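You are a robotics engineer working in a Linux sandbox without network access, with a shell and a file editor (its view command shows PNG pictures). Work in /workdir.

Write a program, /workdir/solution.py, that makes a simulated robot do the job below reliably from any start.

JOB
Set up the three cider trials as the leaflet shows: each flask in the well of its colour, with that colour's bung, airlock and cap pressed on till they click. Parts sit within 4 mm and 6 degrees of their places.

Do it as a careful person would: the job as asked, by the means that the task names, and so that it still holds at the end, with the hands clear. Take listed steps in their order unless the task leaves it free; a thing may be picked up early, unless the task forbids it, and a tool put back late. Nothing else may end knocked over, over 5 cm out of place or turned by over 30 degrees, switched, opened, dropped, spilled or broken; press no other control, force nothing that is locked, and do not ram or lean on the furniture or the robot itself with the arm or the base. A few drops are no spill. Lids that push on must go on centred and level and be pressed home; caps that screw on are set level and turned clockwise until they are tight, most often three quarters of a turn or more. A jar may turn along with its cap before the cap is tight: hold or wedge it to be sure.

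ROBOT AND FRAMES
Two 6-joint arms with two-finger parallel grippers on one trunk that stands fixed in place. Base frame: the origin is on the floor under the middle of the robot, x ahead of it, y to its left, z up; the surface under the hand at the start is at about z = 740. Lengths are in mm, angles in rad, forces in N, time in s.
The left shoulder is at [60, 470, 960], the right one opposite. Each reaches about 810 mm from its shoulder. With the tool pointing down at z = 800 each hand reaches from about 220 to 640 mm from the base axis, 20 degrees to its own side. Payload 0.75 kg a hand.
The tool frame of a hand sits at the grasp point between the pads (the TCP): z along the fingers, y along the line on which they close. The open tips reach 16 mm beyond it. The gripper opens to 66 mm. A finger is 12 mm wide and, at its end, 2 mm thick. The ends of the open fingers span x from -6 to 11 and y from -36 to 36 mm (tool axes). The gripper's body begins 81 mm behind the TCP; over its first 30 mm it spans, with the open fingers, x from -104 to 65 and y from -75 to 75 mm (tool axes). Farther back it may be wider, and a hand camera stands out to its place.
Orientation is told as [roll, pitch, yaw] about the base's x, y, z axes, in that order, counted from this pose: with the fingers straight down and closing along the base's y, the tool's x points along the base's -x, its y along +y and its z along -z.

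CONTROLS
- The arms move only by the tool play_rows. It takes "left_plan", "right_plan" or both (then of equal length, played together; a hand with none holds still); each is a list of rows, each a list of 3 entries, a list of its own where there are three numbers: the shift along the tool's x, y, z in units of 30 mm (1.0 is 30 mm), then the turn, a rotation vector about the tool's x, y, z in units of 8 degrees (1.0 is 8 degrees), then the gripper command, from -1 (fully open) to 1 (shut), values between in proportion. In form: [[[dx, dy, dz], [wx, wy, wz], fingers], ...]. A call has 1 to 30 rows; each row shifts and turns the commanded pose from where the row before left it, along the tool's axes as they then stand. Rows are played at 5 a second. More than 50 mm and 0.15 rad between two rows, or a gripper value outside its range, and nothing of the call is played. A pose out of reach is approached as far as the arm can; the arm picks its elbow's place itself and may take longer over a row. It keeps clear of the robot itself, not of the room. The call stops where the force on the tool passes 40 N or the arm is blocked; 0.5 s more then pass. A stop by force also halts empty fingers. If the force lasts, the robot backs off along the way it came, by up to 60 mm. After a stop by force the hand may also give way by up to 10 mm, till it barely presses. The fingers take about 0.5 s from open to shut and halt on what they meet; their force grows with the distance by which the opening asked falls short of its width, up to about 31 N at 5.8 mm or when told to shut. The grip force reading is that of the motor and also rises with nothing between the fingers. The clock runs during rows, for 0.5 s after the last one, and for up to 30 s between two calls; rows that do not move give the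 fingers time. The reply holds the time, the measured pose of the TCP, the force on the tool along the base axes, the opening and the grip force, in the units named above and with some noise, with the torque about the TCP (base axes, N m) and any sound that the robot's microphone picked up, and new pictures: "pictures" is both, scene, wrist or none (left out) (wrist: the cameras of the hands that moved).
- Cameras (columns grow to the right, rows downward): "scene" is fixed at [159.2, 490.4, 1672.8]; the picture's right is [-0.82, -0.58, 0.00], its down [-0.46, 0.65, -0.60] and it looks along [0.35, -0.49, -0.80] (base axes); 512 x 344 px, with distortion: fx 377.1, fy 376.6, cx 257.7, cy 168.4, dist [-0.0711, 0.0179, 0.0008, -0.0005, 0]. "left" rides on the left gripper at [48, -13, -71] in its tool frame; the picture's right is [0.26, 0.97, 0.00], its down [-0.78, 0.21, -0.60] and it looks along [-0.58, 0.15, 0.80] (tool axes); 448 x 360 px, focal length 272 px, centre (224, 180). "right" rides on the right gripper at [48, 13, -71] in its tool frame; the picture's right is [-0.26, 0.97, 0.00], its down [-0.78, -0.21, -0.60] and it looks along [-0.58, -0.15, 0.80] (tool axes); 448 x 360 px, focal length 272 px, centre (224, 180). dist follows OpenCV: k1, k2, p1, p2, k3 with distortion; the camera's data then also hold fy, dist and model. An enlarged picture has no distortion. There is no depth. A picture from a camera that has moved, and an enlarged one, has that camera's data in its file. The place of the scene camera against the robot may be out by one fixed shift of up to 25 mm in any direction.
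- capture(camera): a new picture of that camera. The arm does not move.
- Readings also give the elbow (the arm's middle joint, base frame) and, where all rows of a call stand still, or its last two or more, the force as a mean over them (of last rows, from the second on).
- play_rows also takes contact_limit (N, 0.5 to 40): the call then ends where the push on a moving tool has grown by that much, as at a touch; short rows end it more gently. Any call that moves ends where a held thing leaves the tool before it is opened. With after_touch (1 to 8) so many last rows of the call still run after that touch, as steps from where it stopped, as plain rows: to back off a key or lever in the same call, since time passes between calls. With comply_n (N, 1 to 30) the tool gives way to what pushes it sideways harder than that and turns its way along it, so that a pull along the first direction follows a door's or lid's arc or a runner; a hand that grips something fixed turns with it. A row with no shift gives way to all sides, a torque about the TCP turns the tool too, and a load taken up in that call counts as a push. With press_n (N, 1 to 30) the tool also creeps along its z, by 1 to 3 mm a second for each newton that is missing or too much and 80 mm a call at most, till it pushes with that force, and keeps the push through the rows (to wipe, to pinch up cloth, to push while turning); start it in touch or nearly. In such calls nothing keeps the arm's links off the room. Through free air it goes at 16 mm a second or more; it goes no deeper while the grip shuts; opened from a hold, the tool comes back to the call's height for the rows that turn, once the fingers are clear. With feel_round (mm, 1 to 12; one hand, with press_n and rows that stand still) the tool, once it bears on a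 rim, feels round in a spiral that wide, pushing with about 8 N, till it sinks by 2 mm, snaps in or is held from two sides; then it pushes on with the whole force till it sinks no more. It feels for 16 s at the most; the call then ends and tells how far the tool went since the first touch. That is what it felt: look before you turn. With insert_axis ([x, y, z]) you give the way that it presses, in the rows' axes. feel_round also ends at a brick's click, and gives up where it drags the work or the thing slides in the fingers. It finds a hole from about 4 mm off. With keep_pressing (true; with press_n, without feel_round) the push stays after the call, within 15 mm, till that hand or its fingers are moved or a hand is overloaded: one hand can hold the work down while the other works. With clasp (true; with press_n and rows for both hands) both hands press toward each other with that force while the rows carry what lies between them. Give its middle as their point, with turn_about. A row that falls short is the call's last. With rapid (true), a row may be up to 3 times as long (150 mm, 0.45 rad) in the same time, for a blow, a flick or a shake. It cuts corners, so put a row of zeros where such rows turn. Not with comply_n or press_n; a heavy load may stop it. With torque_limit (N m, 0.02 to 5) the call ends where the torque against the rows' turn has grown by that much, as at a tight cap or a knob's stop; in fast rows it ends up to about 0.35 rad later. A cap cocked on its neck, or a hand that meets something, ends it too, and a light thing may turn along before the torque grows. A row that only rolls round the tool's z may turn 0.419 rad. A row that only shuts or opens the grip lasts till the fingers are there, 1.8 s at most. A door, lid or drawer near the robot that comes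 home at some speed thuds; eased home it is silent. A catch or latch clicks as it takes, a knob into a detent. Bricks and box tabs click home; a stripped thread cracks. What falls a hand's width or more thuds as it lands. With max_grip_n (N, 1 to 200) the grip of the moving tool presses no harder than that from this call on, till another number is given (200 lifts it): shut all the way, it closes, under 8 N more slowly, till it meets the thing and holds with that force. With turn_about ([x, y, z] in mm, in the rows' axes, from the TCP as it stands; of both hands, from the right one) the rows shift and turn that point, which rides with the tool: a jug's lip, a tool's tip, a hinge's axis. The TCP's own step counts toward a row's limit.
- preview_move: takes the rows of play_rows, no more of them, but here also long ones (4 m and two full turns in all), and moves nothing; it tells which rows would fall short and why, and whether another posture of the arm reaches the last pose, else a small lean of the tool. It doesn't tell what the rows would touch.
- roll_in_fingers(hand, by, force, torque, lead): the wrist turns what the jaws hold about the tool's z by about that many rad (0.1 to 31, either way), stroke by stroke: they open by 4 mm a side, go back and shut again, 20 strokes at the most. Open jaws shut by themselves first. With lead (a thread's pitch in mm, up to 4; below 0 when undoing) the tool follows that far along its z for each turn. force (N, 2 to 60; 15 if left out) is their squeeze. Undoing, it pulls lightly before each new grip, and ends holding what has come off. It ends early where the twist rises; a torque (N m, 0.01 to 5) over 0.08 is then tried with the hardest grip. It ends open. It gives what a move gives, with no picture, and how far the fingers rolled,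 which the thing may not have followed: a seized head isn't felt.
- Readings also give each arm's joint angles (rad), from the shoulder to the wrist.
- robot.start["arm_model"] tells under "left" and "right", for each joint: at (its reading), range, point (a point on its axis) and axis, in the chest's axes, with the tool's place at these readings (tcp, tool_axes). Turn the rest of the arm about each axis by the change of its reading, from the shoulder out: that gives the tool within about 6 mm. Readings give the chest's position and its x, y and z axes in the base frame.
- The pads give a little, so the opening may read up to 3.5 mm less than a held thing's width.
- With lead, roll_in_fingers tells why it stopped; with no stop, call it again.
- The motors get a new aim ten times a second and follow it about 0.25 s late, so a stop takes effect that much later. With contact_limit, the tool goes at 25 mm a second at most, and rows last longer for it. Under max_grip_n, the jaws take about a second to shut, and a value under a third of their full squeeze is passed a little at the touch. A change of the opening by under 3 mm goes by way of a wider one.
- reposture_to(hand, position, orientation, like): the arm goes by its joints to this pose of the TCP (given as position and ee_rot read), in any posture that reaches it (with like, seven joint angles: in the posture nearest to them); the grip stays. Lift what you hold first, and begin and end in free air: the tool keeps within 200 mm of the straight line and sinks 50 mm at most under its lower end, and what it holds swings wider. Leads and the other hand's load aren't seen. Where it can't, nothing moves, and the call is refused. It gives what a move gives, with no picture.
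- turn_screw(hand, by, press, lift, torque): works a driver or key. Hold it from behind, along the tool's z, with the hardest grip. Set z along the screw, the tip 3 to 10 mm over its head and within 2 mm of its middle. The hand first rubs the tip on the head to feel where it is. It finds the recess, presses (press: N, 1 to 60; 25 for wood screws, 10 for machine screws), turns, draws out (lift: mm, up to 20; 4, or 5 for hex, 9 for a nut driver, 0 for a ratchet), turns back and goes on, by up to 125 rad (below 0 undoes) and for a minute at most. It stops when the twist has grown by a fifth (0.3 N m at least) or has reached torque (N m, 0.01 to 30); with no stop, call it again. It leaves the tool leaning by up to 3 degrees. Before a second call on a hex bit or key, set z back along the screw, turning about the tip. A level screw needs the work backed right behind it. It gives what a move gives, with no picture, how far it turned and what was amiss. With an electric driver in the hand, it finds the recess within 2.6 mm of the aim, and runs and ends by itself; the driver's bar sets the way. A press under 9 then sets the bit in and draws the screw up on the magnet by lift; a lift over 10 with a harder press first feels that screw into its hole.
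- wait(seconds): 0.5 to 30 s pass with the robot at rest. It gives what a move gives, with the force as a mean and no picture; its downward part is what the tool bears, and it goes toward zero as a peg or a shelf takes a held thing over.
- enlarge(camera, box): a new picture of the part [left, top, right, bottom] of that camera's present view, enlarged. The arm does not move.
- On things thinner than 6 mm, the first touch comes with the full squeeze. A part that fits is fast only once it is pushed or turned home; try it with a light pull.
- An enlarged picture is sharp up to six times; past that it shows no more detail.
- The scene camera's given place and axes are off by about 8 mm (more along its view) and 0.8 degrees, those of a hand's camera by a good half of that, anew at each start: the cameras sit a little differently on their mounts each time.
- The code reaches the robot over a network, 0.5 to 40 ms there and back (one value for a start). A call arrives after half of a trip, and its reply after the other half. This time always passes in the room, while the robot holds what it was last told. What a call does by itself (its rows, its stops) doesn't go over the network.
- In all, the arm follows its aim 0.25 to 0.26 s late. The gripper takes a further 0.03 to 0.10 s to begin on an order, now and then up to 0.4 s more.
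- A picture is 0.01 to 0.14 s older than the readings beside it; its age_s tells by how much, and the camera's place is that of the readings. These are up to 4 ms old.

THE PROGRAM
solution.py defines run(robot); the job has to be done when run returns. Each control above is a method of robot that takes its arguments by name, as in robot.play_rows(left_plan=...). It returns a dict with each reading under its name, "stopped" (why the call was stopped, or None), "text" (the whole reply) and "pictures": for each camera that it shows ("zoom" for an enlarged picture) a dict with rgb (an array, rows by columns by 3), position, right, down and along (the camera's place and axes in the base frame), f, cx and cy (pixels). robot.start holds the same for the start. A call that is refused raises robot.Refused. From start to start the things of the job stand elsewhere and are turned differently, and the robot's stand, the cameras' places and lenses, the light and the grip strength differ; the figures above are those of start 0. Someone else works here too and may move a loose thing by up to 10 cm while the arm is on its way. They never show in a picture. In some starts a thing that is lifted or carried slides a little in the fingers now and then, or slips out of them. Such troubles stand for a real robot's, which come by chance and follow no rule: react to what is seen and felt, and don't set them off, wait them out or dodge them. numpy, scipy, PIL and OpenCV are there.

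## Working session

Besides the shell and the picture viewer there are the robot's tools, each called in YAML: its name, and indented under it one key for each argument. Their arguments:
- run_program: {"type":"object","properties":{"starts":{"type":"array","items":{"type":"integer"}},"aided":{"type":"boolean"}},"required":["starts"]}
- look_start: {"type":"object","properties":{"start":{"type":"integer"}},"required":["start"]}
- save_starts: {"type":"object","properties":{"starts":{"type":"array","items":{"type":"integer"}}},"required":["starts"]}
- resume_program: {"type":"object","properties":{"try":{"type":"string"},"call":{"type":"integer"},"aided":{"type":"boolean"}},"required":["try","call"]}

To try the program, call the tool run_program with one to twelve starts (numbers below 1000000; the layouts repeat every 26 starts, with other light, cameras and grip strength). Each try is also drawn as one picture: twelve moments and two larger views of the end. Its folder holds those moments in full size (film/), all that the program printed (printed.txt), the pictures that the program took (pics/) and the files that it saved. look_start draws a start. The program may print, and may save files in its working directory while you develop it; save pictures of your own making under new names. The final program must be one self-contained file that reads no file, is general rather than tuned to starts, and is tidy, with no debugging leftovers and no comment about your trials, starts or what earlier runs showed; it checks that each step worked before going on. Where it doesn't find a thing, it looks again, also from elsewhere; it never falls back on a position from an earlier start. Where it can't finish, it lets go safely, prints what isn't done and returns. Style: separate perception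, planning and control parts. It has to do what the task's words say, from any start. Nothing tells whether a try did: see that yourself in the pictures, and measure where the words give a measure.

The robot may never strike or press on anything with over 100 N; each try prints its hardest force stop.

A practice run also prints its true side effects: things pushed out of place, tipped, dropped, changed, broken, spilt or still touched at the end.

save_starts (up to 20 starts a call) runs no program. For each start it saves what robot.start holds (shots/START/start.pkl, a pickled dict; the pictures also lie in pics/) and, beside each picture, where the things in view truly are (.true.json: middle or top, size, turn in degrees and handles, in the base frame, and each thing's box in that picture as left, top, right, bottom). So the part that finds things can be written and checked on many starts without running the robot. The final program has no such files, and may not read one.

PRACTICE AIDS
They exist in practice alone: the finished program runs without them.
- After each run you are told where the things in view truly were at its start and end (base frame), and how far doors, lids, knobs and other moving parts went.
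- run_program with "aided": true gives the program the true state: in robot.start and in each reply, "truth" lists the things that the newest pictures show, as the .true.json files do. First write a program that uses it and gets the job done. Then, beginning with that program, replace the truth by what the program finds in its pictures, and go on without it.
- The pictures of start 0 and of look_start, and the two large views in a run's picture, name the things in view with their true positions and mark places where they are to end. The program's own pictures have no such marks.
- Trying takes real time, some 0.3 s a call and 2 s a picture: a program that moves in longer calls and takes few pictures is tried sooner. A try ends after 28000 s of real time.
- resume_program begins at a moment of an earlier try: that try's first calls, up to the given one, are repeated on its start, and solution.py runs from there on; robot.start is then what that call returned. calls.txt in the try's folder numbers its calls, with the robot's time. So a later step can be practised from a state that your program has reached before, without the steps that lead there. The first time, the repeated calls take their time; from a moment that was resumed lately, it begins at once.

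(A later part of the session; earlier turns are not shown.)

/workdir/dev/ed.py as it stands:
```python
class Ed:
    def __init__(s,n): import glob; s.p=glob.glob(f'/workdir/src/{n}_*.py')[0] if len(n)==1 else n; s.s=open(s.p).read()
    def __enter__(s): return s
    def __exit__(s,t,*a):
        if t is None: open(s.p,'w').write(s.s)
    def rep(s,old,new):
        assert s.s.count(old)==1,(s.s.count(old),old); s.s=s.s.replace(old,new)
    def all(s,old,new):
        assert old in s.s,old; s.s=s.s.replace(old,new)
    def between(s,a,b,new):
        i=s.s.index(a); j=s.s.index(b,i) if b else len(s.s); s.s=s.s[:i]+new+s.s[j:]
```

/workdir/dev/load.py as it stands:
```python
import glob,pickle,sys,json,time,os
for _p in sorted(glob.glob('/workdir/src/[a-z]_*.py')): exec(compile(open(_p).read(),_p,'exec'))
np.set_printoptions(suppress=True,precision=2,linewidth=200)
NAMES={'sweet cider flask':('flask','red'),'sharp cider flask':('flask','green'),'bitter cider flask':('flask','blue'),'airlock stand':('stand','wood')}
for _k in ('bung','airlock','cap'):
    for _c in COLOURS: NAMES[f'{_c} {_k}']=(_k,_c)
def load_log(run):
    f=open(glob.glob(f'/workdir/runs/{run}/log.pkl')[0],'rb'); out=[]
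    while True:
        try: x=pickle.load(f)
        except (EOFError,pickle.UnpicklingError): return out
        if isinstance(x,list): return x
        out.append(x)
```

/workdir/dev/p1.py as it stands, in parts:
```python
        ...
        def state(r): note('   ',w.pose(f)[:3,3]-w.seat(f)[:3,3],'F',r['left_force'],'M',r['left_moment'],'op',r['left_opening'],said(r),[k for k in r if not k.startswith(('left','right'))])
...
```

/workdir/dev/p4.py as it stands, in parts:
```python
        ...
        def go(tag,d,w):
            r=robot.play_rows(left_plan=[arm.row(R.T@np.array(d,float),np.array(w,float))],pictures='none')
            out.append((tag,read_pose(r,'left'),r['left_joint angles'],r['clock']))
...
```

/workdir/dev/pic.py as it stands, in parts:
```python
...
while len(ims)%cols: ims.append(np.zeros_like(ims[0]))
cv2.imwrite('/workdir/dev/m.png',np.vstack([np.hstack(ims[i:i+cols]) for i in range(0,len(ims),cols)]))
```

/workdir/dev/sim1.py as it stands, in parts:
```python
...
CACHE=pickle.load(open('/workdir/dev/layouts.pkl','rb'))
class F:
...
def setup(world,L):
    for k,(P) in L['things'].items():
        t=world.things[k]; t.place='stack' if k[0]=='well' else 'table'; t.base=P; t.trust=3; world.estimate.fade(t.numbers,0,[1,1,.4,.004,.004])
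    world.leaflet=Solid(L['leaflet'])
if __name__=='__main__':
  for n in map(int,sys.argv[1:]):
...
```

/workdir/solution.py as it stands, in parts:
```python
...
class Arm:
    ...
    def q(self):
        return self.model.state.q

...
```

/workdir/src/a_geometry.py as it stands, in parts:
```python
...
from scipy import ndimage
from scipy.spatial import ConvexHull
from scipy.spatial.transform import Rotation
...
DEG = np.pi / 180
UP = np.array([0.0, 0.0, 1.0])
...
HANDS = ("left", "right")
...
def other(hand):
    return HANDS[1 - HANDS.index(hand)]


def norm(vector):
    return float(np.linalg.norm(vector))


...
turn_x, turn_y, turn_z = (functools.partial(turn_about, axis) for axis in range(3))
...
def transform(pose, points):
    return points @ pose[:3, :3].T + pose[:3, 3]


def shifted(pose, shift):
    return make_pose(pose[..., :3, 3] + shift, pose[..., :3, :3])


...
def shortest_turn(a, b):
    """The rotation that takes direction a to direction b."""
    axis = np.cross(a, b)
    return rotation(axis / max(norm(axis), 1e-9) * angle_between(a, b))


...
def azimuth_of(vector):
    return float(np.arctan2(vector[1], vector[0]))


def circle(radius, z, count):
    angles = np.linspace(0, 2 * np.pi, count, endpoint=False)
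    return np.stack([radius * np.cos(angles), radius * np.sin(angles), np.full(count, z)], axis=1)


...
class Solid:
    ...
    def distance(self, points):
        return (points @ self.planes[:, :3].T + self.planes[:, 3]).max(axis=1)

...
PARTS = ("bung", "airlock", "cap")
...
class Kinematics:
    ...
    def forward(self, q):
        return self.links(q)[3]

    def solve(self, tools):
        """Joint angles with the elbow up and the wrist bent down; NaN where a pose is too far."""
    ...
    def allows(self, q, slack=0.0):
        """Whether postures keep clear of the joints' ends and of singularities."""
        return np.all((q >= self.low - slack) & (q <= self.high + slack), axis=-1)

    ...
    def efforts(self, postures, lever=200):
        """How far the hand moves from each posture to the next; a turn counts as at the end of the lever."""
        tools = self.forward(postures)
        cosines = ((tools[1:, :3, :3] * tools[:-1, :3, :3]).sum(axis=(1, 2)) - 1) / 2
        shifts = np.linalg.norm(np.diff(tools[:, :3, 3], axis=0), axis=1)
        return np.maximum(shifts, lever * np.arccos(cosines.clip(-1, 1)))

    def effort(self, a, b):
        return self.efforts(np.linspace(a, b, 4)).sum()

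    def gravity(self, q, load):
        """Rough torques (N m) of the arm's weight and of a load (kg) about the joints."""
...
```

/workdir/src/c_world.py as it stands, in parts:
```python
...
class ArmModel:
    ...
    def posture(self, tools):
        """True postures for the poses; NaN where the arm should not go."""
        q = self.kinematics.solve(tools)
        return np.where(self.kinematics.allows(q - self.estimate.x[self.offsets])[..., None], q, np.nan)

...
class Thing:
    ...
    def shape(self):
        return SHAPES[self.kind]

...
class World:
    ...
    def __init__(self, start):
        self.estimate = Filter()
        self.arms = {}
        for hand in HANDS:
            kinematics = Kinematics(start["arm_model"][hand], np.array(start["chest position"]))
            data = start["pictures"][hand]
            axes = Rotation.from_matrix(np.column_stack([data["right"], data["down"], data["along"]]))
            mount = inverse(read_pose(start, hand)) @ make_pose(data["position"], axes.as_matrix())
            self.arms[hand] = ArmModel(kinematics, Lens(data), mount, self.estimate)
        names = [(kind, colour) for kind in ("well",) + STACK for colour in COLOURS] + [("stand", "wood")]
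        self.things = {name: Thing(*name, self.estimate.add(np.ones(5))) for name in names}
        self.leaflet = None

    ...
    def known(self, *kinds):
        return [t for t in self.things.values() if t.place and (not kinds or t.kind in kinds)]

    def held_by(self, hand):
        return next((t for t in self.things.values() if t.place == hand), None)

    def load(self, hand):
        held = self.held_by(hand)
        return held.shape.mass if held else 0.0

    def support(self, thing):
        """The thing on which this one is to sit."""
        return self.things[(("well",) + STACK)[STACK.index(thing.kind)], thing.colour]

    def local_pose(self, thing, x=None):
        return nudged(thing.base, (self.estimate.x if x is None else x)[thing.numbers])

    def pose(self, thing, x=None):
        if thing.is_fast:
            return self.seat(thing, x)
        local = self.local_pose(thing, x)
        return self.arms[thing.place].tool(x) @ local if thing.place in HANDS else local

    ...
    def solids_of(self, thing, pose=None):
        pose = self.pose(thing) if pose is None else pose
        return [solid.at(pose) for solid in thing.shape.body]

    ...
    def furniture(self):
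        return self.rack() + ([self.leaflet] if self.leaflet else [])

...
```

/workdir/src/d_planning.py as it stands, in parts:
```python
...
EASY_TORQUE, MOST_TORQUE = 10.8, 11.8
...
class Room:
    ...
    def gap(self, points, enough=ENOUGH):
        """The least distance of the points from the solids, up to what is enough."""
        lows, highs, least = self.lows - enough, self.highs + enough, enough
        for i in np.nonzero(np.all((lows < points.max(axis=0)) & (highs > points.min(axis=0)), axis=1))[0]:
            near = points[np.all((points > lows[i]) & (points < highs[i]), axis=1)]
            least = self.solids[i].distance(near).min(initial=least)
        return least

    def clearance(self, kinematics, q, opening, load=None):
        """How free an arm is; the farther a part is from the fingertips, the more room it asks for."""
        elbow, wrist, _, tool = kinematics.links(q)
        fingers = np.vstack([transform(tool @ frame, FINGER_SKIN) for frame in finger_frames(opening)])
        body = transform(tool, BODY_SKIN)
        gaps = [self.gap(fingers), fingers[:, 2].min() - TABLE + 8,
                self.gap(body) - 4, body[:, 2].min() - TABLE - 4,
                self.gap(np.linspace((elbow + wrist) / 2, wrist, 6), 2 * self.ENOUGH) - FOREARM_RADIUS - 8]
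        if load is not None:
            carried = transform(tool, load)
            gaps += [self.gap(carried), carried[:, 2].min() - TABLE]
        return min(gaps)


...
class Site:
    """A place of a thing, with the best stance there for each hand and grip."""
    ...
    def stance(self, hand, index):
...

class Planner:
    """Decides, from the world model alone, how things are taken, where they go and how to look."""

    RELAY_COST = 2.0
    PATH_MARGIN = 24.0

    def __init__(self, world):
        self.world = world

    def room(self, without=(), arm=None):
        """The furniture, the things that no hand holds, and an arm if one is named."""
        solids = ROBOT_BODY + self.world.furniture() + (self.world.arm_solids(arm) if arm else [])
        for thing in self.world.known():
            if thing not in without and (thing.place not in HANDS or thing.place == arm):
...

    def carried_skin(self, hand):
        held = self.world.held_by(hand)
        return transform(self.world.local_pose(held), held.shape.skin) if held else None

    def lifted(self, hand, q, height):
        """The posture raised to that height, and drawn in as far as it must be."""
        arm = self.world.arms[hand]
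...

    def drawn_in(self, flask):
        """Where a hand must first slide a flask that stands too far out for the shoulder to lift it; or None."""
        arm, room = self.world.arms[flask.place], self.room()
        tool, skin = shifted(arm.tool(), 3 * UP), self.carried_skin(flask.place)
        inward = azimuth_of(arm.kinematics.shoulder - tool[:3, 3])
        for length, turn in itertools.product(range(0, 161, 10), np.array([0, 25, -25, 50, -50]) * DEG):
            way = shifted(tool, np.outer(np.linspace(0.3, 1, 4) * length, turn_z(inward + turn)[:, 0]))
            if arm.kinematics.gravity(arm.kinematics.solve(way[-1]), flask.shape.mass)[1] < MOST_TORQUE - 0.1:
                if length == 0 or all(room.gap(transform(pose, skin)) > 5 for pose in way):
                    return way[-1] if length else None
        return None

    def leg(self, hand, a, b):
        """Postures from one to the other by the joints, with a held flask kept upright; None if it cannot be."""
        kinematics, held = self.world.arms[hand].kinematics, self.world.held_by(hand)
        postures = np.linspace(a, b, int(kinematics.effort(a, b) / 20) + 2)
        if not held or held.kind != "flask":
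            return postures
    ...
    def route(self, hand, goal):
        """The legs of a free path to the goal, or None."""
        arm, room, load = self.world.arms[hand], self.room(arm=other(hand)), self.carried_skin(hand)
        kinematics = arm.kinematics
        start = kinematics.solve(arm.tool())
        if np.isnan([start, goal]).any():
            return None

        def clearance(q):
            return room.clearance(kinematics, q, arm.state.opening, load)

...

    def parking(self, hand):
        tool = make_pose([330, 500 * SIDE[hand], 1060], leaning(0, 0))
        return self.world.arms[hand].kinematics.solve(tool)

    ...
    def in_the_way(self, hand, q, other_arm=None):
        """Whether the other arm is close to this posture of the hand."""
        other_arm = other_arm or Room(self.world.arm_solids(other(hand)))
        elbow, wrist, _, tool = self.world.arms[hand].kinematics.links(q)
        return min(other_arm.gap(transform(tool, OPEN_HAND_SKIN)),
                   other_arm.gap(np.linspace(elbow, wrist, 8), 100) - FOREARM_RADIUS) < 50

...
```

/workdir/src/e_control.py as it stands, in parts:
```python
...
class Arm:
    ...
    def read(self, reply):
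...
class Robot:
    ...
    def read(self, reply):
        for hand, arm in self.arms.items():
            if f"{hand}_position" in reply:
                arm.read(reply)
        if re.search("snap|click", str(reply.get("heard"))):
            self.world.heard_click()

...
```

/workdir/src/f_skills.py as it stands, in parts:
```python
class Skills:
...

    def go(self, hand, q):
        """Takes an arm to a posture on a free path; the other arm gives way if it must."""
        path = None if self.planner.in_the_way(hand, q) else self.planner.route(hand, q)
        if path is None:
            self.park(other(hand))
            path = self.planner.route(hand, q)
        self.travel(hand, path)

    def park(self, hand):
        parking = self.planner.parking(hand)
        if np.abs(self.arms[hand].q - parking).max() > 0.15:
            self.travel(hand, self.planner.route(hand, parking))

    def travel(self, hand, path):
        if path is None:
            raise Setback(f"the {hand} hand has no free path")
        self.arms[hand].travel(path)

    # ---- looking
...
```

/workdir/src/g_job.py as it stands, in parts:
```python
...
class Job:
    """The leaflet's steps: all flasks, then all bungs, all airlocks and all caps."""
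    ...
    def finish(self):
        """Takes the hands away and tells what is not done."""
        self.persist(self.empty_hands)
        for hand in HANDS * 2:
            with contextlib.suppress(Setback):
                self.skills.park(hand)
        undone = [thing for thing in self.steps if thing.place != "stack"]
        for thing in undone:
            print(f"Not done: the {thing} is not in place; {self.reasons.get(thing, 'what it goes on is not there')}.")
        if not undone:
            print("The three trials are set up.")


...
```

```bash
cd /workdir && python - <<'EOF'
exec(open('/workdir/dev/ed.py').read())
with Ed('a') as e:
    e.rep('from scipy.spatial import ConvexHull','from scipy.sparse.csgraph import dijkstra\nfrom scipy.spatial import ConvexHull')
    e.rep('''(tools[1:, :3, :3] * tools[:-1, :3, :3]).sum(axis=(1, 2)) - 1) / 2
        shifts = np.linalg.norm(np.diff(tools[:, :3, 3], axis=0), axis=1)''','''(tools[1:, ..., :3, :3] * tools[:-1, ..., :3, :3]).sum(axis=(-1, -2)) - 1) / 2
        shifts = np.linalg.norm(np.diff(tools[..., :3, 3], axis=0), axis=-1)''')
    e.rep('''        return self.efforts(np.linspace(a, b, 4)).sum()''','''        return self.efforts(np.linspace(a, b, 4)).sum(axis=0)''')
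with Ed('d') as e:
    e.between('    def carried_skin(','    def parking(','''    def drawn_in(self, flask):
        """Where a hand must first slide a flask that stands too far out for the shoulder to lift it; or None."""
        arm, room = self.world.arms[flask.place], self.room()
        tool, skin = shifted(arm.tool(), 3 * UP), self.world.carried_skin(flask.place)
        inward = azimuth_of(arm.kinematics.shoulder - tool[:3, 3])
        for length, turn in itertools.product(range(0, 161, 10), np.array([0, 25, -25, 50, -50]) * DEG):
            way = shifted(tool, np.outer(np.linspace(0.3, 1, 4) * length, turn_z(inward + turn)[:, 0]))
            if arm.kinematics.gravity(arm.kinematics.solve(way[-1]), flask.shape.mass)[1] < MOST_TORQUE - 0.1:
                if length == 0 or all(room.gap(transform(pose, skin)) > 5 for pose in way):
                    return way[-1] if length else None
        return None

    def route(self, hand, goal):
        """The legs of a free path to the goal, or None."""
        return Roadmap(self.world, hand, self.room(arm=other(hand)), goal).path()

''')
    e.all('self.carried_skin(hand)','self.world.carried_skin(hand)')
    e.rep('''    PATH_MARGIN = 24.0
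''','')
    e.rep('''class Planner:
''','''class Roadmap:
    """Finds a short free path for one arm, through raised postures or, if need be, through random ones."""

    MARGIN = 24.0
    HEIGHTS = (870, 930, 990, 1050, 1110)

    def __init__(self, world, hand, room, goal):
        self.world, self.room, self.arm = world, room, world.arms[hand]
        self.kinematics, self.held, self.load = self.arm.kinematics, world.held_by(hand), world.carried_skin(hand)
        self.nodes, self.legs = [self.kinematics.solve(self.arm.tool()), goal], {}
        self.ends = [(self.kinematics.forward(q)[:3, 3], self.clearance(q)) for q in self.nodes]

    def clearance(self, q):
        return self.room.clearance(self.kinematics, q, self.arm.state.opening, self.load)

    def is_free(self, q):
        """Near its ends a path may be as tight as they are."""
        position = self.kinematics.forward(q)[:3, 3]
        return self.clearance(q) >= min(self.MARGIN, *(gap - 2 + 0.2 * norm(position - at) for at, gap in self.ends))

    def upright(self, postures):
        """The postures, turned about the tool so that a held flask stands upright."""
        if not self.held or self.held.kind != "flask":
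            return postures
        tools, axis = self.kinematics.forward(postures), self.world.local_pose(self.held)[:3, 2]
        for tool in tools:
            tool[:3, :3] = shortest_turn(tool[:3, :3] @ axis, UP) @ tool[:3, :3]
        return self.kinematics.solve(tools)

    def add(self, postures):
        postures = self.upright(np.reshape(postures, (-1, 6)))
        self.nodes += [q for q in postures[self.kinematics.allows(postures)] if self.is_free(q)]

    def raised(self, q):
        """The posture at greater heights, drawn in as far as it must be."""
        tool, inward = self.kinematics.forward(q), -turn_z(q[0])[:, 0] * np.arange(0, 200, 20)[:, None]
        for height in self.HEIGHTS:
            postures = self.arm.posture(shifted(tool, inward + UP * (height - tool[2, 3])))
            if height > tool[2, 3] + 25:
                yield from postures[np.abs(postures - q).max(axis=1) < 1.3][:1]

    def free_leg(self, a, b):
        """Postures from one to the other by the joints; None if the arm cannot go that way."""
        leg = np.vstack([a, self.upright(np.linspace(a, b, int(self.kinematics.effort(a, b) / 20) + 2)[1:])])
        if self.held and self.held.kind == "flask":
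            torques = self.kinematics.gravity(leg, self.held.shape.mass)[:, 1]
            if not (self.kinematics.allows(leg[1:], slack=0.1).all() and np.abs(np.diff(leg, axis=0)).max() < 0.4
                    and torques.max() < max(MOST_TORQUE, torques[0], torques[-1]) + 0.1):
                return None
        return leg if all(map(self.is_free, leg[1:-1])) else None

    def search(self):
        """Tries the shortest path that is left, again and again, till all its legs are free."""
        nodes = np.array(self.nodes)
        lengths = self.kinematics.effort(*np.broadcast_arrays(nodes[:, None], nodes)) + 40
        while True:
            distances, following = dijkstra(lengths.T, indices=1, return_predecessors=True)
            if np.isinf(distances[0]):
                return None
            node, legs = 0, []
            while node != 1:
                pair = node, following[node]
                if pair not in self.legs:
                    self.legs[pair] = self.free_leg(*nodes[list(pair)])
                if self.legs[pair] is None:
                    lengths[pair] = lengths[pair[::-1]] = np.inf
                    break
                legs.append(self.legs[pair])
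                node = pair[1]
            else:
                return legs

    def path(self):
        start, goal = self.nodes
        if np.isnan(self.nodes).any():
            return None
        self.add([q for anchor in (start, (start + goal) / 2, goal) for q in self.raised(anchor)])
        if legs := self.search():
            return legs
        random = np.random.default_rng(0)
        for spread, anchor in itertools.product((0.12, 0.3), (start, (start + goal) / 2, goal)):
            self.add(anchor + random.normal(0, spread, (20, 6)))
        return self.search()


class Planner:
''')
with Ed('c') as e:
    e.rep('''    def support(self, thing):''','''    def carried_skin(self, hand):
        """Points on what a hand holds, in its tool frame."""
        held = self.held_by(hand)
        return transform(self.local_pose(held), held.shape.skin) if held else np.zeros((0, 3))

    def support(self, thing):''')
with Ed('d') as e:
    e.rep('opening, load=None):','opening, load=()):'); e.rep('        if load is not None:\n','        if len(load):\n')
with Ed('f') as e:
    e.between('    def go(self','    def travel(','''    def go(self, hand, q):
        """Takes an arm to a posture on a free path; the other arm gives way if it must."""
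        path = None if self.planner.in_the_way(hand, q) else self.planner.route(hand, q)
        if path is None:
            self.park(other(hand))
            path = self.planner.route(hand, q)
        self.travel(hand, path)

    def park(self, hand):
        """Takes an arm out of the way; if the other one bars that, the other one goes first."""
        parking = self.planner.parking(hand)
        if np.abs(self.arms[hand].q - parking).max() > 0.15:
            path = self.planner.route(hand, parking)
            if path is None:
                self.travel(other(hand), self.planner.route(other(hand), self.planner.parking(other(hand))))
            self.travel(hand, path or self.planner.route(hand, parking))

''')
with Ed('g') as e: e.rep('for hand in HANDS * 2:','for hand in HANDS:')
EOF
(OMP_NUM_THREADS=1 timeout 560 python dev/sim1.py 1 17 8 4 2 3 5 > dev/o1.txt 2>&1 & OMP_NUM_THREADS=1 timeout 560 python dev/sim1.py 16 12 0 9 20 23 7 13 > dev/o2.txt 2>&1; wait); cat dev/o1.txt dev/o2.txt | cut -c1-700
```

```text
The three trials are set up.
1 40s 299 1951 bbL0.1>T0.1 gfR0.2>0.9 rfR0.1>T0.1 rfL0.1>0.1 bfR0.1>0.2 gbL0.3>0.9 rbL0.1>0.8 bbR0.1>0.5 gaL0.6>0.7 raR0.5>2.7 baL0.7>0.7 gcL0.7>0.4 rcL0.1>0.2 bcL1.0>0.7
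The three trials are set up.
17 52s 320 1999 rbL0.8>T0.9 bbL0.1>T0.1 baL1.2>T0.1 gfL0.1>0.2 rfR0.1>T0.1 rfL0.1>0.1 bfR5.3 (drag)>2.3 gbL0.1>0.5 rbL0.1>0.5 bbR0.1>0.8 gaL0.9>1.0 raL0.9>2.7 baL0.4>0.7 gcL0.1>0.2 rcL0.1>0.1 bcL0.7>0.5
Not done: the blue airlock is not in place; no hand can bring the blue airlock to its place.
Not done: the blue cap is not in place; what it goes on is not there.
8 41s 245 1412 gbL1.3>T0.1 gfL0.2>0.4 rfR0.1>T0.1 rfL0.1>0.1 bfL4.5 (drag)>2.2 gbL0.1>0.6 rbL0.1>0.5 bbL0.4>1.2 gaL1.0>1.0 raL1.0>1.1 !no hand can bring the blue airlock to its place !no hand can bring the blue airlock to its place !no hand can bring the blue airlock to its place !no hand can bring the blue airlock to its place !no hand can bring the blue airlock to its place !no hand can bring the blue airlock to its place !no hand can bring the blue airlock to its place gcL0.1>0.2 rcL0.0>0.1
The three trials are set up.
4 29s 289 1758 gaL0.2>T0.1 gfR0.3>0.8 rfR0.1>T0.1 rfL0.1>0.2 bfR0.1>0.1 gbR0.1>0.9 rbL0.1>0.8 bbR0.1>0.7 gaL0.4>0.7 raL0.9>1.3 baL1.4>0.7 gcL0.7>0.4 rcL0.1>0.2 bcR0.1>0.2
Not done: the red airlock is not in place; no hand can bring the red airlock to its place.
Not done: the blue airlock is not in place; no hand can bring the blue airlock to its place.
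Not done: the red cap is not in place; what it goes on is not there.
Not done: the blue cap is not in place; what it goes on is not there.
2 55s 180 1167 gfR0.1>0.2 rfR0.2>1.1 bfR0.2>0.2 gbL0.8>1.1 rbL0.3>0.8 bbR0.0>0.5 gaL1.3>0.8 !no hand can bring the red airlock to its place !no hand can bring the red airlock to its place !no hand can bring the red airlock to its place !no hand can bring the red airlock to its place !no hand can bring the red airlock to its place !no hand can bring the red airlock to its place !no hand can bring the red airlock to its place !no hand can bring the blue airlock to its place !no hand can bring the blue airlock to its place !no hand can bring the blue airlock to its place !no hand can bring the blue airlock to its place !no hand can bring the blue airlock to its place !no hand can bring the blue
The three trials are set up.
3 41s 307 2016 gaL0.9>T0.7 gfR0.1>T0.1 gfL0.1>0.2 rfR0.1>T0.1 rfL0.1>0.1 bfR0.2>0.6 gbL0.6>2.3 rbL0.1>0.5 bbL0.6>0.9 gaR0.7>0.7 raL0.9>1.4 baL0.8>0.8 gcL0.4>0.2 rcL0.1>0.1 bcR0.1>0.3
Not done: the red airlock is not in place; no hand can bring the red airlock to its place.
Not done: the red cap is not in place; what it goes on is not there.
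5 63s 292 1841 bbL0.1>T0.0 gaL0.3>T0.1 baL0.5>T0.1 gcR2.1>T0.8 bcL0.2>T0.4 gfR0.1>0.2 rfR0.8>0.9 bfR0.2>0.2 gbL1.0>1.1 rbL0.1>0.8 bbR0.0>0.5 gaL0.3>0.7 !no hand can bring the red airlock to its place !no hand can bring the red airlock to its place !no hand can bring the red airlock to its place !no hand can bring the red airlock to its place !no hand can bring the red airlock to its place !no hand can bring the red airlock to its place !no hand can bring the red airlock to its place (noview1) baR0.7>1.6 gcR0.1>0.2 bcR0.1>0.1
Not done: the red airlock is not in place; no hand can bring the red airlock to its place.
Not done: the blue airlock is not in place; no hand can bring the blue airlock to its place.
Not done: the red cap is not in place; what it goes on is not there.
Not done: the blue cap is not in place; what it goes on is not there.
16 58s 206 1247 gbL0.8>T0.3 bcR0.4>T0.0 gfR0.4>0.3 rfR0.2>0.2 bfR0.1>0.1 gbR0.1>0.5 rbL0.8>1.1 bbR0.1>0.6 gaR1.2>1.3 !no hand can bring the red airlock to its place !no hand can bring the red airlock to its place !no hand can bring the red airlock to its place !no hand can bring the red airlock to its place !no hand can bring the red airlock to its place !no hand can bring the red airlock to its place !no hand can bring the red airlock to its place !no hand can bring the blue airlock to its place !no hand can bring the blue airlock to its place !no hand can bring the blue airlock to its place !no hand can bring the blue airlock to its place !no hand can bring the blue airlock to its place !n
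Not done: the green airlock is not in place; no hand can bring the green airlock to its place.
Not done: the red airlock is not in place; no hand can bring the red airlock to its place.
Not done: the green cap is not in place; what it goes on is not there.
Not done: the red cap is not in place; what it goes on is not there.
12 51s 206 1258 gbL0.0>T0.0 baR0.5>T0.3 gfR0.1>0.2 rfR0.8>0.9 bfR0.1>0.1 gbR0.1>0.6 rbR0.2>1.1 bbR0.0>0.5 !no hand can bring the green airlock to its place !no hand can bring the green airlock to its place !no hand can bring the green airlock to its place !no hand can bring the green airlock to its place !no hand can bring the green airlock to its place !no hand can bring the green airlock to its place !no hand can bring the green airlock to its place !no hand can bring the red airlock to its place !no hand can bring the red airlock to its place !no hand can bring the red airlock to its place !no hand can bring the red airlock to its place !no hand can bring the red airlock to its place !no 
Not done: the red airlock is not in place; no hand can bring the red airlock to its place.
Not done: the red cap is not in place; what it goes on is not there.
Not done: the blue cap is not in place; no hand can bring the blue cap to its place.
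0 62s 240 1473 gaL0.1>T0.1 baL0.2>T0.1 gfR0.2>1.0 rfR0.1>T0.1 rfL0.3>0.7 bfR0.1>0.2 gbL0.8>1.2 rbL0.1>0.8 bbR0.1>0.5 gaL0.4>0.7 !no hand can bring the red airlock to its place !no hand can bring the red airlock to its place !no hand can bring the red airlock to its place !no hand can bring the red airlock to its place !no hand can bring the red airlock to its place !no hand can bring the red airlock to its place !no hand can bring the red airlock to its place (noview1) baR1.0>1.0 gcL1.0>0.8 !no hand can bring the blue cap to its place !no hand can bring the blue cap to its place !no hand can bring the blue cap to its place !no hand can bring the blue cap to its place !no hand can bring the b
Not done: the red airlock is not in place; no hand can bring the red airlock to its place.
Not done: the blue airlock is not in place; no hand can bring the blue airlock to its place.
Not done: the red cap is not in place; what it goes on is not there.
Not done: the blue cap is not in place; what it goes on is not there.
9 55s 207 1379 gaL0.0>T0.5 gfR0.5>0.7 rfR0.2>T0.2 rfL0.1>0.1 bfR0.1>0.1 gbL0.6>0.9 rbL1.6>0.8 bbL0.8>1.2 gaL0.4>0.7 !no hand can bring the red airlock to its place !no hand can bring the red airlock to its place !no hand can bring the red airlock to its place !no hand can bring the red airlock to its place !no hand can bring the red airlock to its place !no hand can bring the red airlock to its place !no hand can bring the red airlock to its place !no hand can bring the blue airlock to its place !no hand can bring the blue airlock to its place !no hand can bring the blue airlock to its place !no hand can bring the blue airlock to its place !no hand can bring the blue airlock to its place !no
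Not done: the red airlock is not in place; no hand can bring the red airlock to its place.
Not done: the blue airlock is not in place; no hand can bring the blue airlock to its place.
Not done: the red cap is not in place; what it goes on is not there.
Not done: the blue cap is not in place; what it goes on is not there.
20 59s 222 1345 bbL0.1>T0.0 gaL0.1>T0.5 gfR0.4>1.2 rfR0.1>T0.1 rfL0.3>0.7 bfR0.2>0.3 gbR0.1>0.9 rbL0.1>0.8 bbR0.1>0.5 gaL0.4>0.7 !no hand can bring the red airlock to its place !no hand can bring the red airlock to its place !no hand can bring the red airlock to its place !no hand can bring the red airlock to its place !no hand can bring the red airlock to its place !no hand can bring the red airlock to its place !no hand can bring the red airlock to its place !no hand can bring the blue airlock to its place !no hand can bring the blue airlock to its place !no hand can bring the blue airlock to its place !no hand can bring the blue airlock to its place !no hand can bring the blue airlock to 
Not done: the green airlock is not in place; no hand can bring the green airlock to its place.
Not done: the green cap is not in place; what it goes on is not there.
23 42s 231 1434 gfR0.3>0.9 rfR0.1>T0.1 rfL0.1>0.2 bfR0.1>0.1 gbL0.2>0.8 rbL0.1>0.5 bbL0.7>1.2 !no hand can bring the green airlock to its place !no hand can bring the green airlock to its place !no hand can bring the green airlock to its place !no hand can bring the green airlock to its place !no hand can bring the green airlock to its place !no hand can bring the green airlock to its place !no hand can bring the green airlock to its place raL0.9>1.0 baL0.4>1.4 rcL0.1>0.2 bcR0.1>0.2
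Not done: the green airlock is not in place; no hand can bring the green airlock to its place.
Not done: the red airlock is not in place; no hand can bring the red airlock to its place.
Not done: the blue airlock is not in place; no hand can bring the blue airlock to its place.
Not done: the green cap is not in place; what it goes on is not there.
Not done: the red cap is not in place; what it goes on is not there.
Not done: the blue cap is not in place; what it goes on is not there.
7 65s 164 1026 bbL0.0>T0.0 gcL0.3>T0.5 gfR0.1>0.2 rfR0.8>0.9 bfR0.1>0.1 gbR0.1>0.6 rbL0.1>0.8 bbR0.0>0.5 !no hand can bring the green airlock to its place !no hand can bring the green airlock to its place !no hand can bring the green airlock to its place !no hand can bring the green airlock to its place !no hand can bring the green airlock to its place !no hand can bring the green airlock to its place !no hand can bring the green airlock to its place !no hand can bring the red airlock to its place !no hand can bring the red airlock to its place !no hand can bring the red airlock to its place !no hand can bring the red airlock to its place !no hand can bring the red airlock to its place !no h
The three trials are set up.
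13 32s 288 1747 gbR0.2>T0.3 gaL0.3>T0.6 gfR0.1>0.1 rfR0.2>0.6 bfR0.1>0.1 gbR0.1>0.5 rbL1.1>1.5 bbR0.1>0.9 gaR0.5>1.0 raL0.3>3.1 baR0.9>1.4 gcR0.1>0.1 rcL1.4>1.1 bcR0.1>0.1
```

```bash
cd /workdir && cat > dev/why2.py <<'EOF'
exec(open('/workdir/dev/sim1.py').read().split("if __name__")[0])
from collections import Counter
for n in sorted(CACHE):
    R=F(); job=Job(R); w=job.world; setup(w,CACHE[n]); pl=job.planner
    for th in w.known(*PARTS):
        room=pl.room(without=[th]); S=Site(w,th.kind,w.pose(th),room)
        st_=[s for h in HANDS for i in range(len(S.grips)) if (s:=S.stance(h,i))]
        if not st_ or min(s.cost for s in st_)>2.5:
            P=w.pose(th); c=transform(P,UP*th.shape.height/2)
            print(n,th,c[:2].round(),'az',round(azimuth_of(P[:3,2])/DEG),'reach',[round(norm((c-w.arms[h].kinematics.shoulder)[:2])) for h in HANDS],'ik',[int(np.isfinite(S.costs[h]).sum()) for h in HANDS],'ok',len(st_),min([s.cost for s in st_],default=None),'leaflet gap',w.leaflet.distance(transform(P,th.shape.skin)).min().round())
EOF
OMP_NUM_THREADS=1 python dev/why2.py
```

```text
0 red airlock [630. -28.] az 68 reach [757, 721] ik [0, 0] ok 0 None leaflet gap 51.0
0 blue cap [659.  92.] az 0 reach [708, 822] ik [2, 0] ok 0 None leaflet gap 27.0
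2 red airlock [616.  33.] az -94 reach [707, 750] ik [0, 0] ok 0 None leaflet gap 75.0
2 blue airlock [ 614. -100.] az -62 reach [795, 666] ik [0, 55] ok 0 None leaflet gap 52.0
5 red airlock [608.  42.] az -155 reach [695, 750] ik [29, 0] ok 0 None leaflet gap 65.0
7 green airlock [575.  81.] az 180 reach [645, 754] ik [135, 0] ok 0 None leaflet gap 44.0
7 red airlock [625. -13.] az 31 reach [743, 727] ik [0, 0] ok 0 None leaflet gap -3.0
7 blue airlock [728. 307.] az -66 reach [688, 1025] ik [9, 0] ok 0 None leaflet gap 187.0
8 blue airlock [743. 498.] az -34 reach [684, 1185] ik [12, 0] ok 0 None leaflet gap 79.0
9 red airlock [584.  30.] az 51 reach [684, 724] ik [30, 0] ok 0 None leaflet gap 74.0
9 blue airlock [640.  25.] az -105 reach [731, 763] ik [0, 0] ok 0 None leaflet gap 41.0
9 blue cap [569.  69.] az 0 reach [648, 741] ik [77, 0] ok 0 None leaflet gap 99.0
12 green airlock [626.  10.] az 133 reach [729, 742] ik [0, 0] ok 0 None leaflet gap 75.0
12 red airlock [743. 238.] az 67 reach [721, 984] ik [0, 0] ok 0 None leaflet gap 83.0
16 red airlock [694. 100.] az -114 reach [734, 853] ik [0, 0] ok 0 None leaflet gap 111.0
16 blue airlock [596. -56.] az 62 reach [751, 677] ik [0, 12] ok 0 None leaflet gap 6.0
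20 red airlock [682.  56.] az 140 reach [747, 815] ik [0, 0] ok 0 None leaflet gap 23.0
20 blue airlock [654. 109.] az -158 reach [695, 830] ik [40, 0] ok 0 None leaflet gap 42.0
23 green airlock [635. -44.] az -104 reach [771, 716] ik [0, 13] ok 0 None leaflet gap 58.0
```

```bash
cd /workdir && python - <<'EOF'
import pickle,numpy as np
st=pickle.load(open('dev/st0.pkl','rb')); print(st['arm_model']['left']['range'],st['arm_model']['right']['range'])
EOF
cat > dev/top.py <<'EOF'
# top view of a layout's model, optionally with a hand
exec(open('/workdir/dev/sim1.py').read().split("if __name__")[0])
def top(w,extra=(),k=0.8,title=''):
    im=np.full((int(700*k),int(1100*k),3),200,np.uint8)
    P=lambda p:np.column_stack([(650-p[:,1])*k,(900-p[:,0])*k]).astype(np.int32)
    def poly(c,col,fill=True):
        h=cv2.convexHull(P(c)); (cv2.fillConvexPoly(im,h,col) if fill else cv2.polylines(im,[h],True,col))
    for s in w.furniture(): poly(s.corners,(150,170,190))
    C=dict(red=(0,0,220),green=(0,160,0),blue=(220,80,0),wood=(80,140,190))
    for t in w.known():
        for s in w.solids_of(t): poly(s.corners,C[t.colour],t.kind!='flask')
    for s in extra: poly(s.corners,(0,0,0),False)
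    for h in HANDS: cv2.circle(im,tuple(P(w.arms[h].kinematics.shoulder[None])[0].tolist()),int(742*k),(90,90,90))
    cv2.putText(im,title,(5,20),0,0.7,(0,0,0),2); return im
if __name__=='__main__':
    ims=[]
    for n in map(int,sys.argv[1:]):
        job=Job(F()); setup(job.world,CACHE[n]); ims.append(top(job.world,k=0.55,title=str(n)))
    ims+=[ims[0]*0]*(-len(ims)%3); cv2.imwrite('/workdir/dev/m.png',np.vstack([np.hstack(ims[i:i+3]) for i in range(0,len(ims),3)]))
EOF
python dev/top.py 0 2 5 7 9 12 16 20 23
```

```text
[[-3.05433, 3.05433], [-1.81514, 1.22173], [0.0, 0.0], [0.03491, 3.10669], [-3.05433, 3.05433], [-1.8326, 2.19911], [-3.05433, 3.05433]] [[-3.05433, 3.05433], [-1.81514, 1.22173], [0.0, 0.0], [0.03491, 3.10669], [-3.05433, 3.05433], [-1.8326, 2.19911], [-3.05433, 3.05433]]
```

View /workdir/dev/m.png

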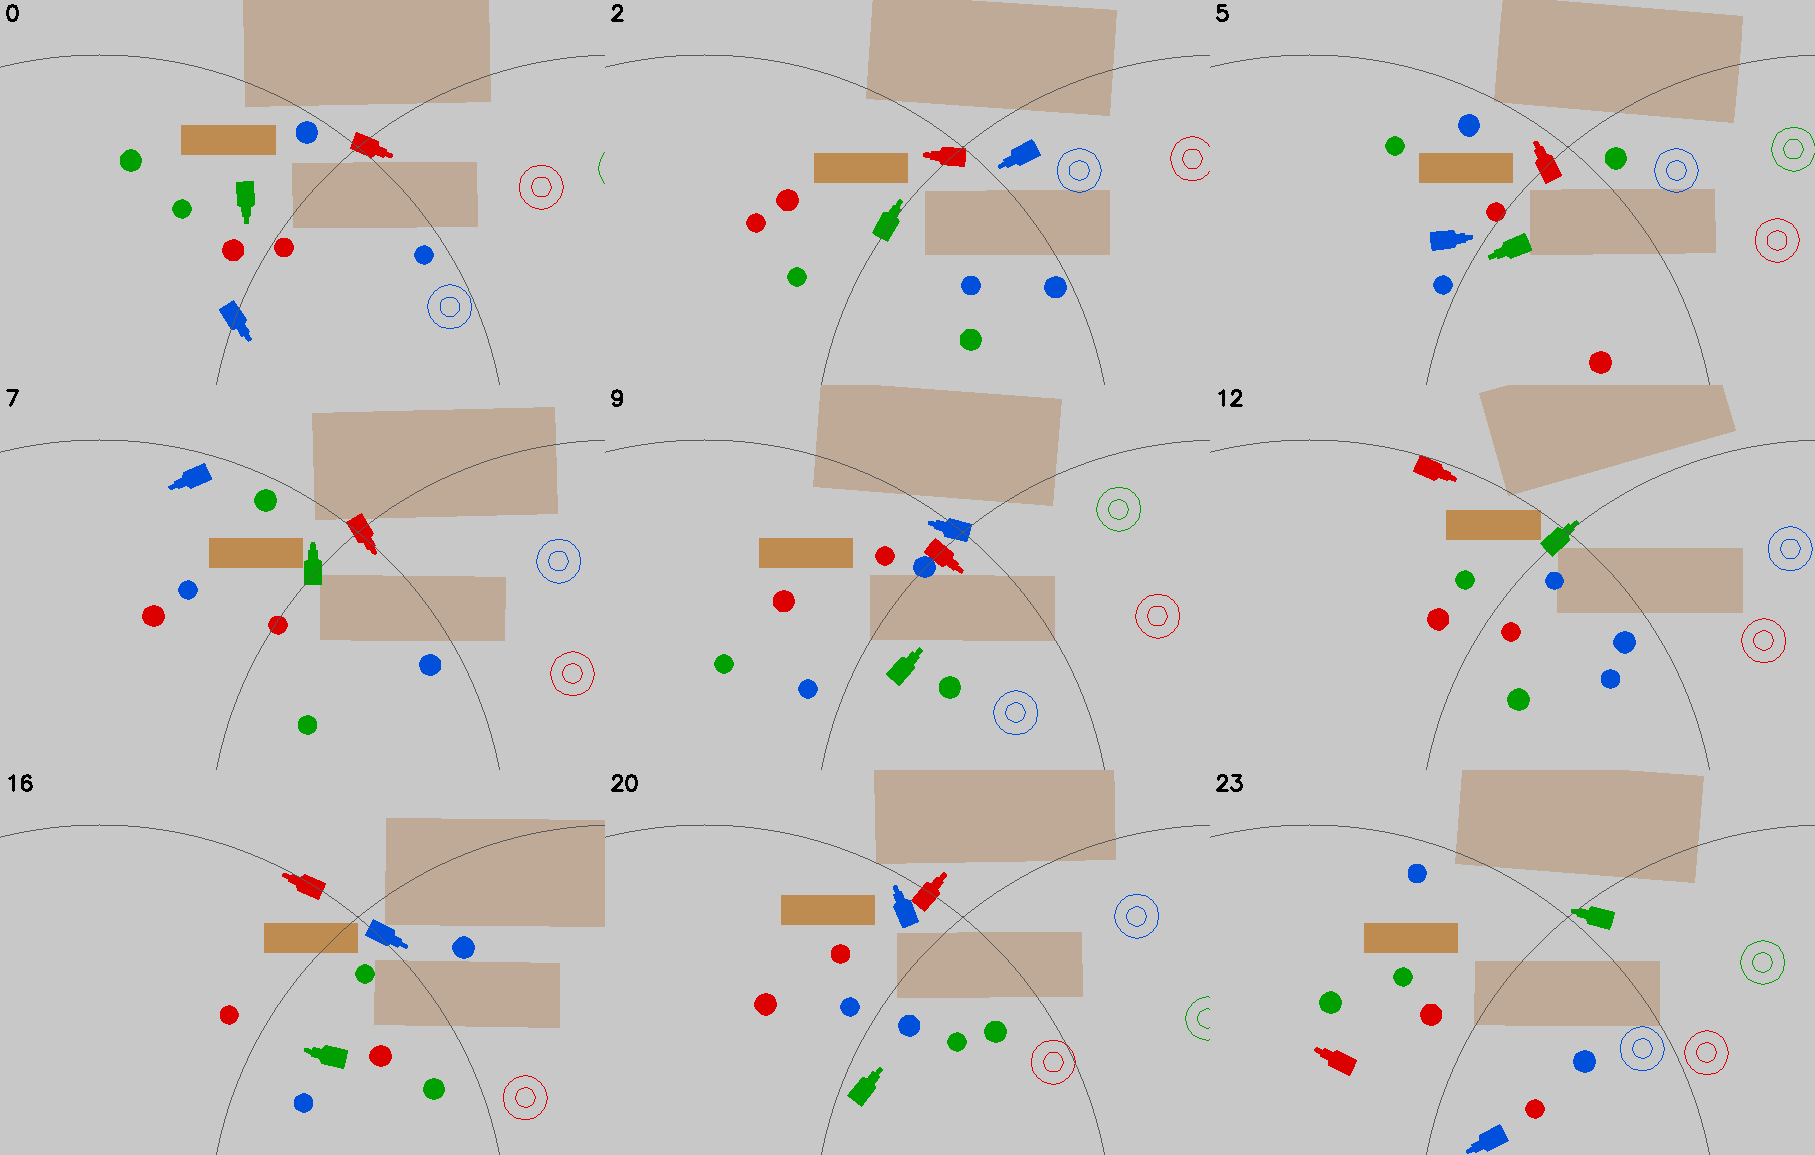

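```bash
cd /workdir; ls; ls dev src; wc -l src/*
```

```text
dev
pics
runs
shots
solution.py
src
start0
dev:
a.png
arg.txt
ba0.py
base.py
build.py
cache.pkl
cache.py
cl.py
colstat.py
cover.py
crops.py
e1.py
e2.py
ed.py
fitfinger.py
fitflask.py
fitshape.py
fitshape2.py
fl.py
fl2.py
fl3.py
fr.py
fr2.py
fric.py
fric2.py
fric3.py
fric4.py
full.py
g.png
grip.py
jumps.py
kin0.py
lagan.py
lay.py
layouts.pkl
load.py
m.png
m0.png
m1.png
m2.png
mklay.py
mont.py
montage.py
o1.txt
o2.txt
p1.py
p2.py
p3.py
p4.py
p5.py
p6.py
pb.py
pic.py
poses5.pkl
prof.out
quant.py
quant2.py
quant3.py
ramp.png
rec.py
s1.py
s2.py
s3.py
sim0.py
sim1.py
src_bak1
st0.pkl
surv.py
sv_007_start0.png
sv_007_start12.png
sv_007_start13.png
sv_007_start16.png
sv_007_start17.png
sv_007_start2.png
sv_007_start20.png
sv_007_start23.png
sv_007_start3.png
sv_007_start5.png
sv_007_start8.png
sv_007_start9.png
t1.py
t2.py
t3.py
t4.py
t5.py
t6.py
t7.py
t8.py
t9.py
tau.py
tau2.py
top.py
vis0.py
w_007_start0.pkl
w_007_start12.pkl
w_007_start13.pkl
w_007_start16.pkl
w_007_start17.pkl
w_007_start2.pkl
w_007_start20.pkl
w_007_start23.pkl
w_007_start3.pkl
w_007_start5.pkl
w_007_start8.pkl
w_007_start9.pkl
why.py
why2.py

src:
a_geometry.py
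b_perception.py
c_world.py
d_planning.py
e_control.py
f_skills.py
g_job.py
   335 src/a_geometry.py
   407 src/b_perception.py
   486 src/c_world.py
   514 src/d_planning.py
   207 src/e_control.py
   254 src/f_skills.py
    94 src/g_job.py
  2297 total
```

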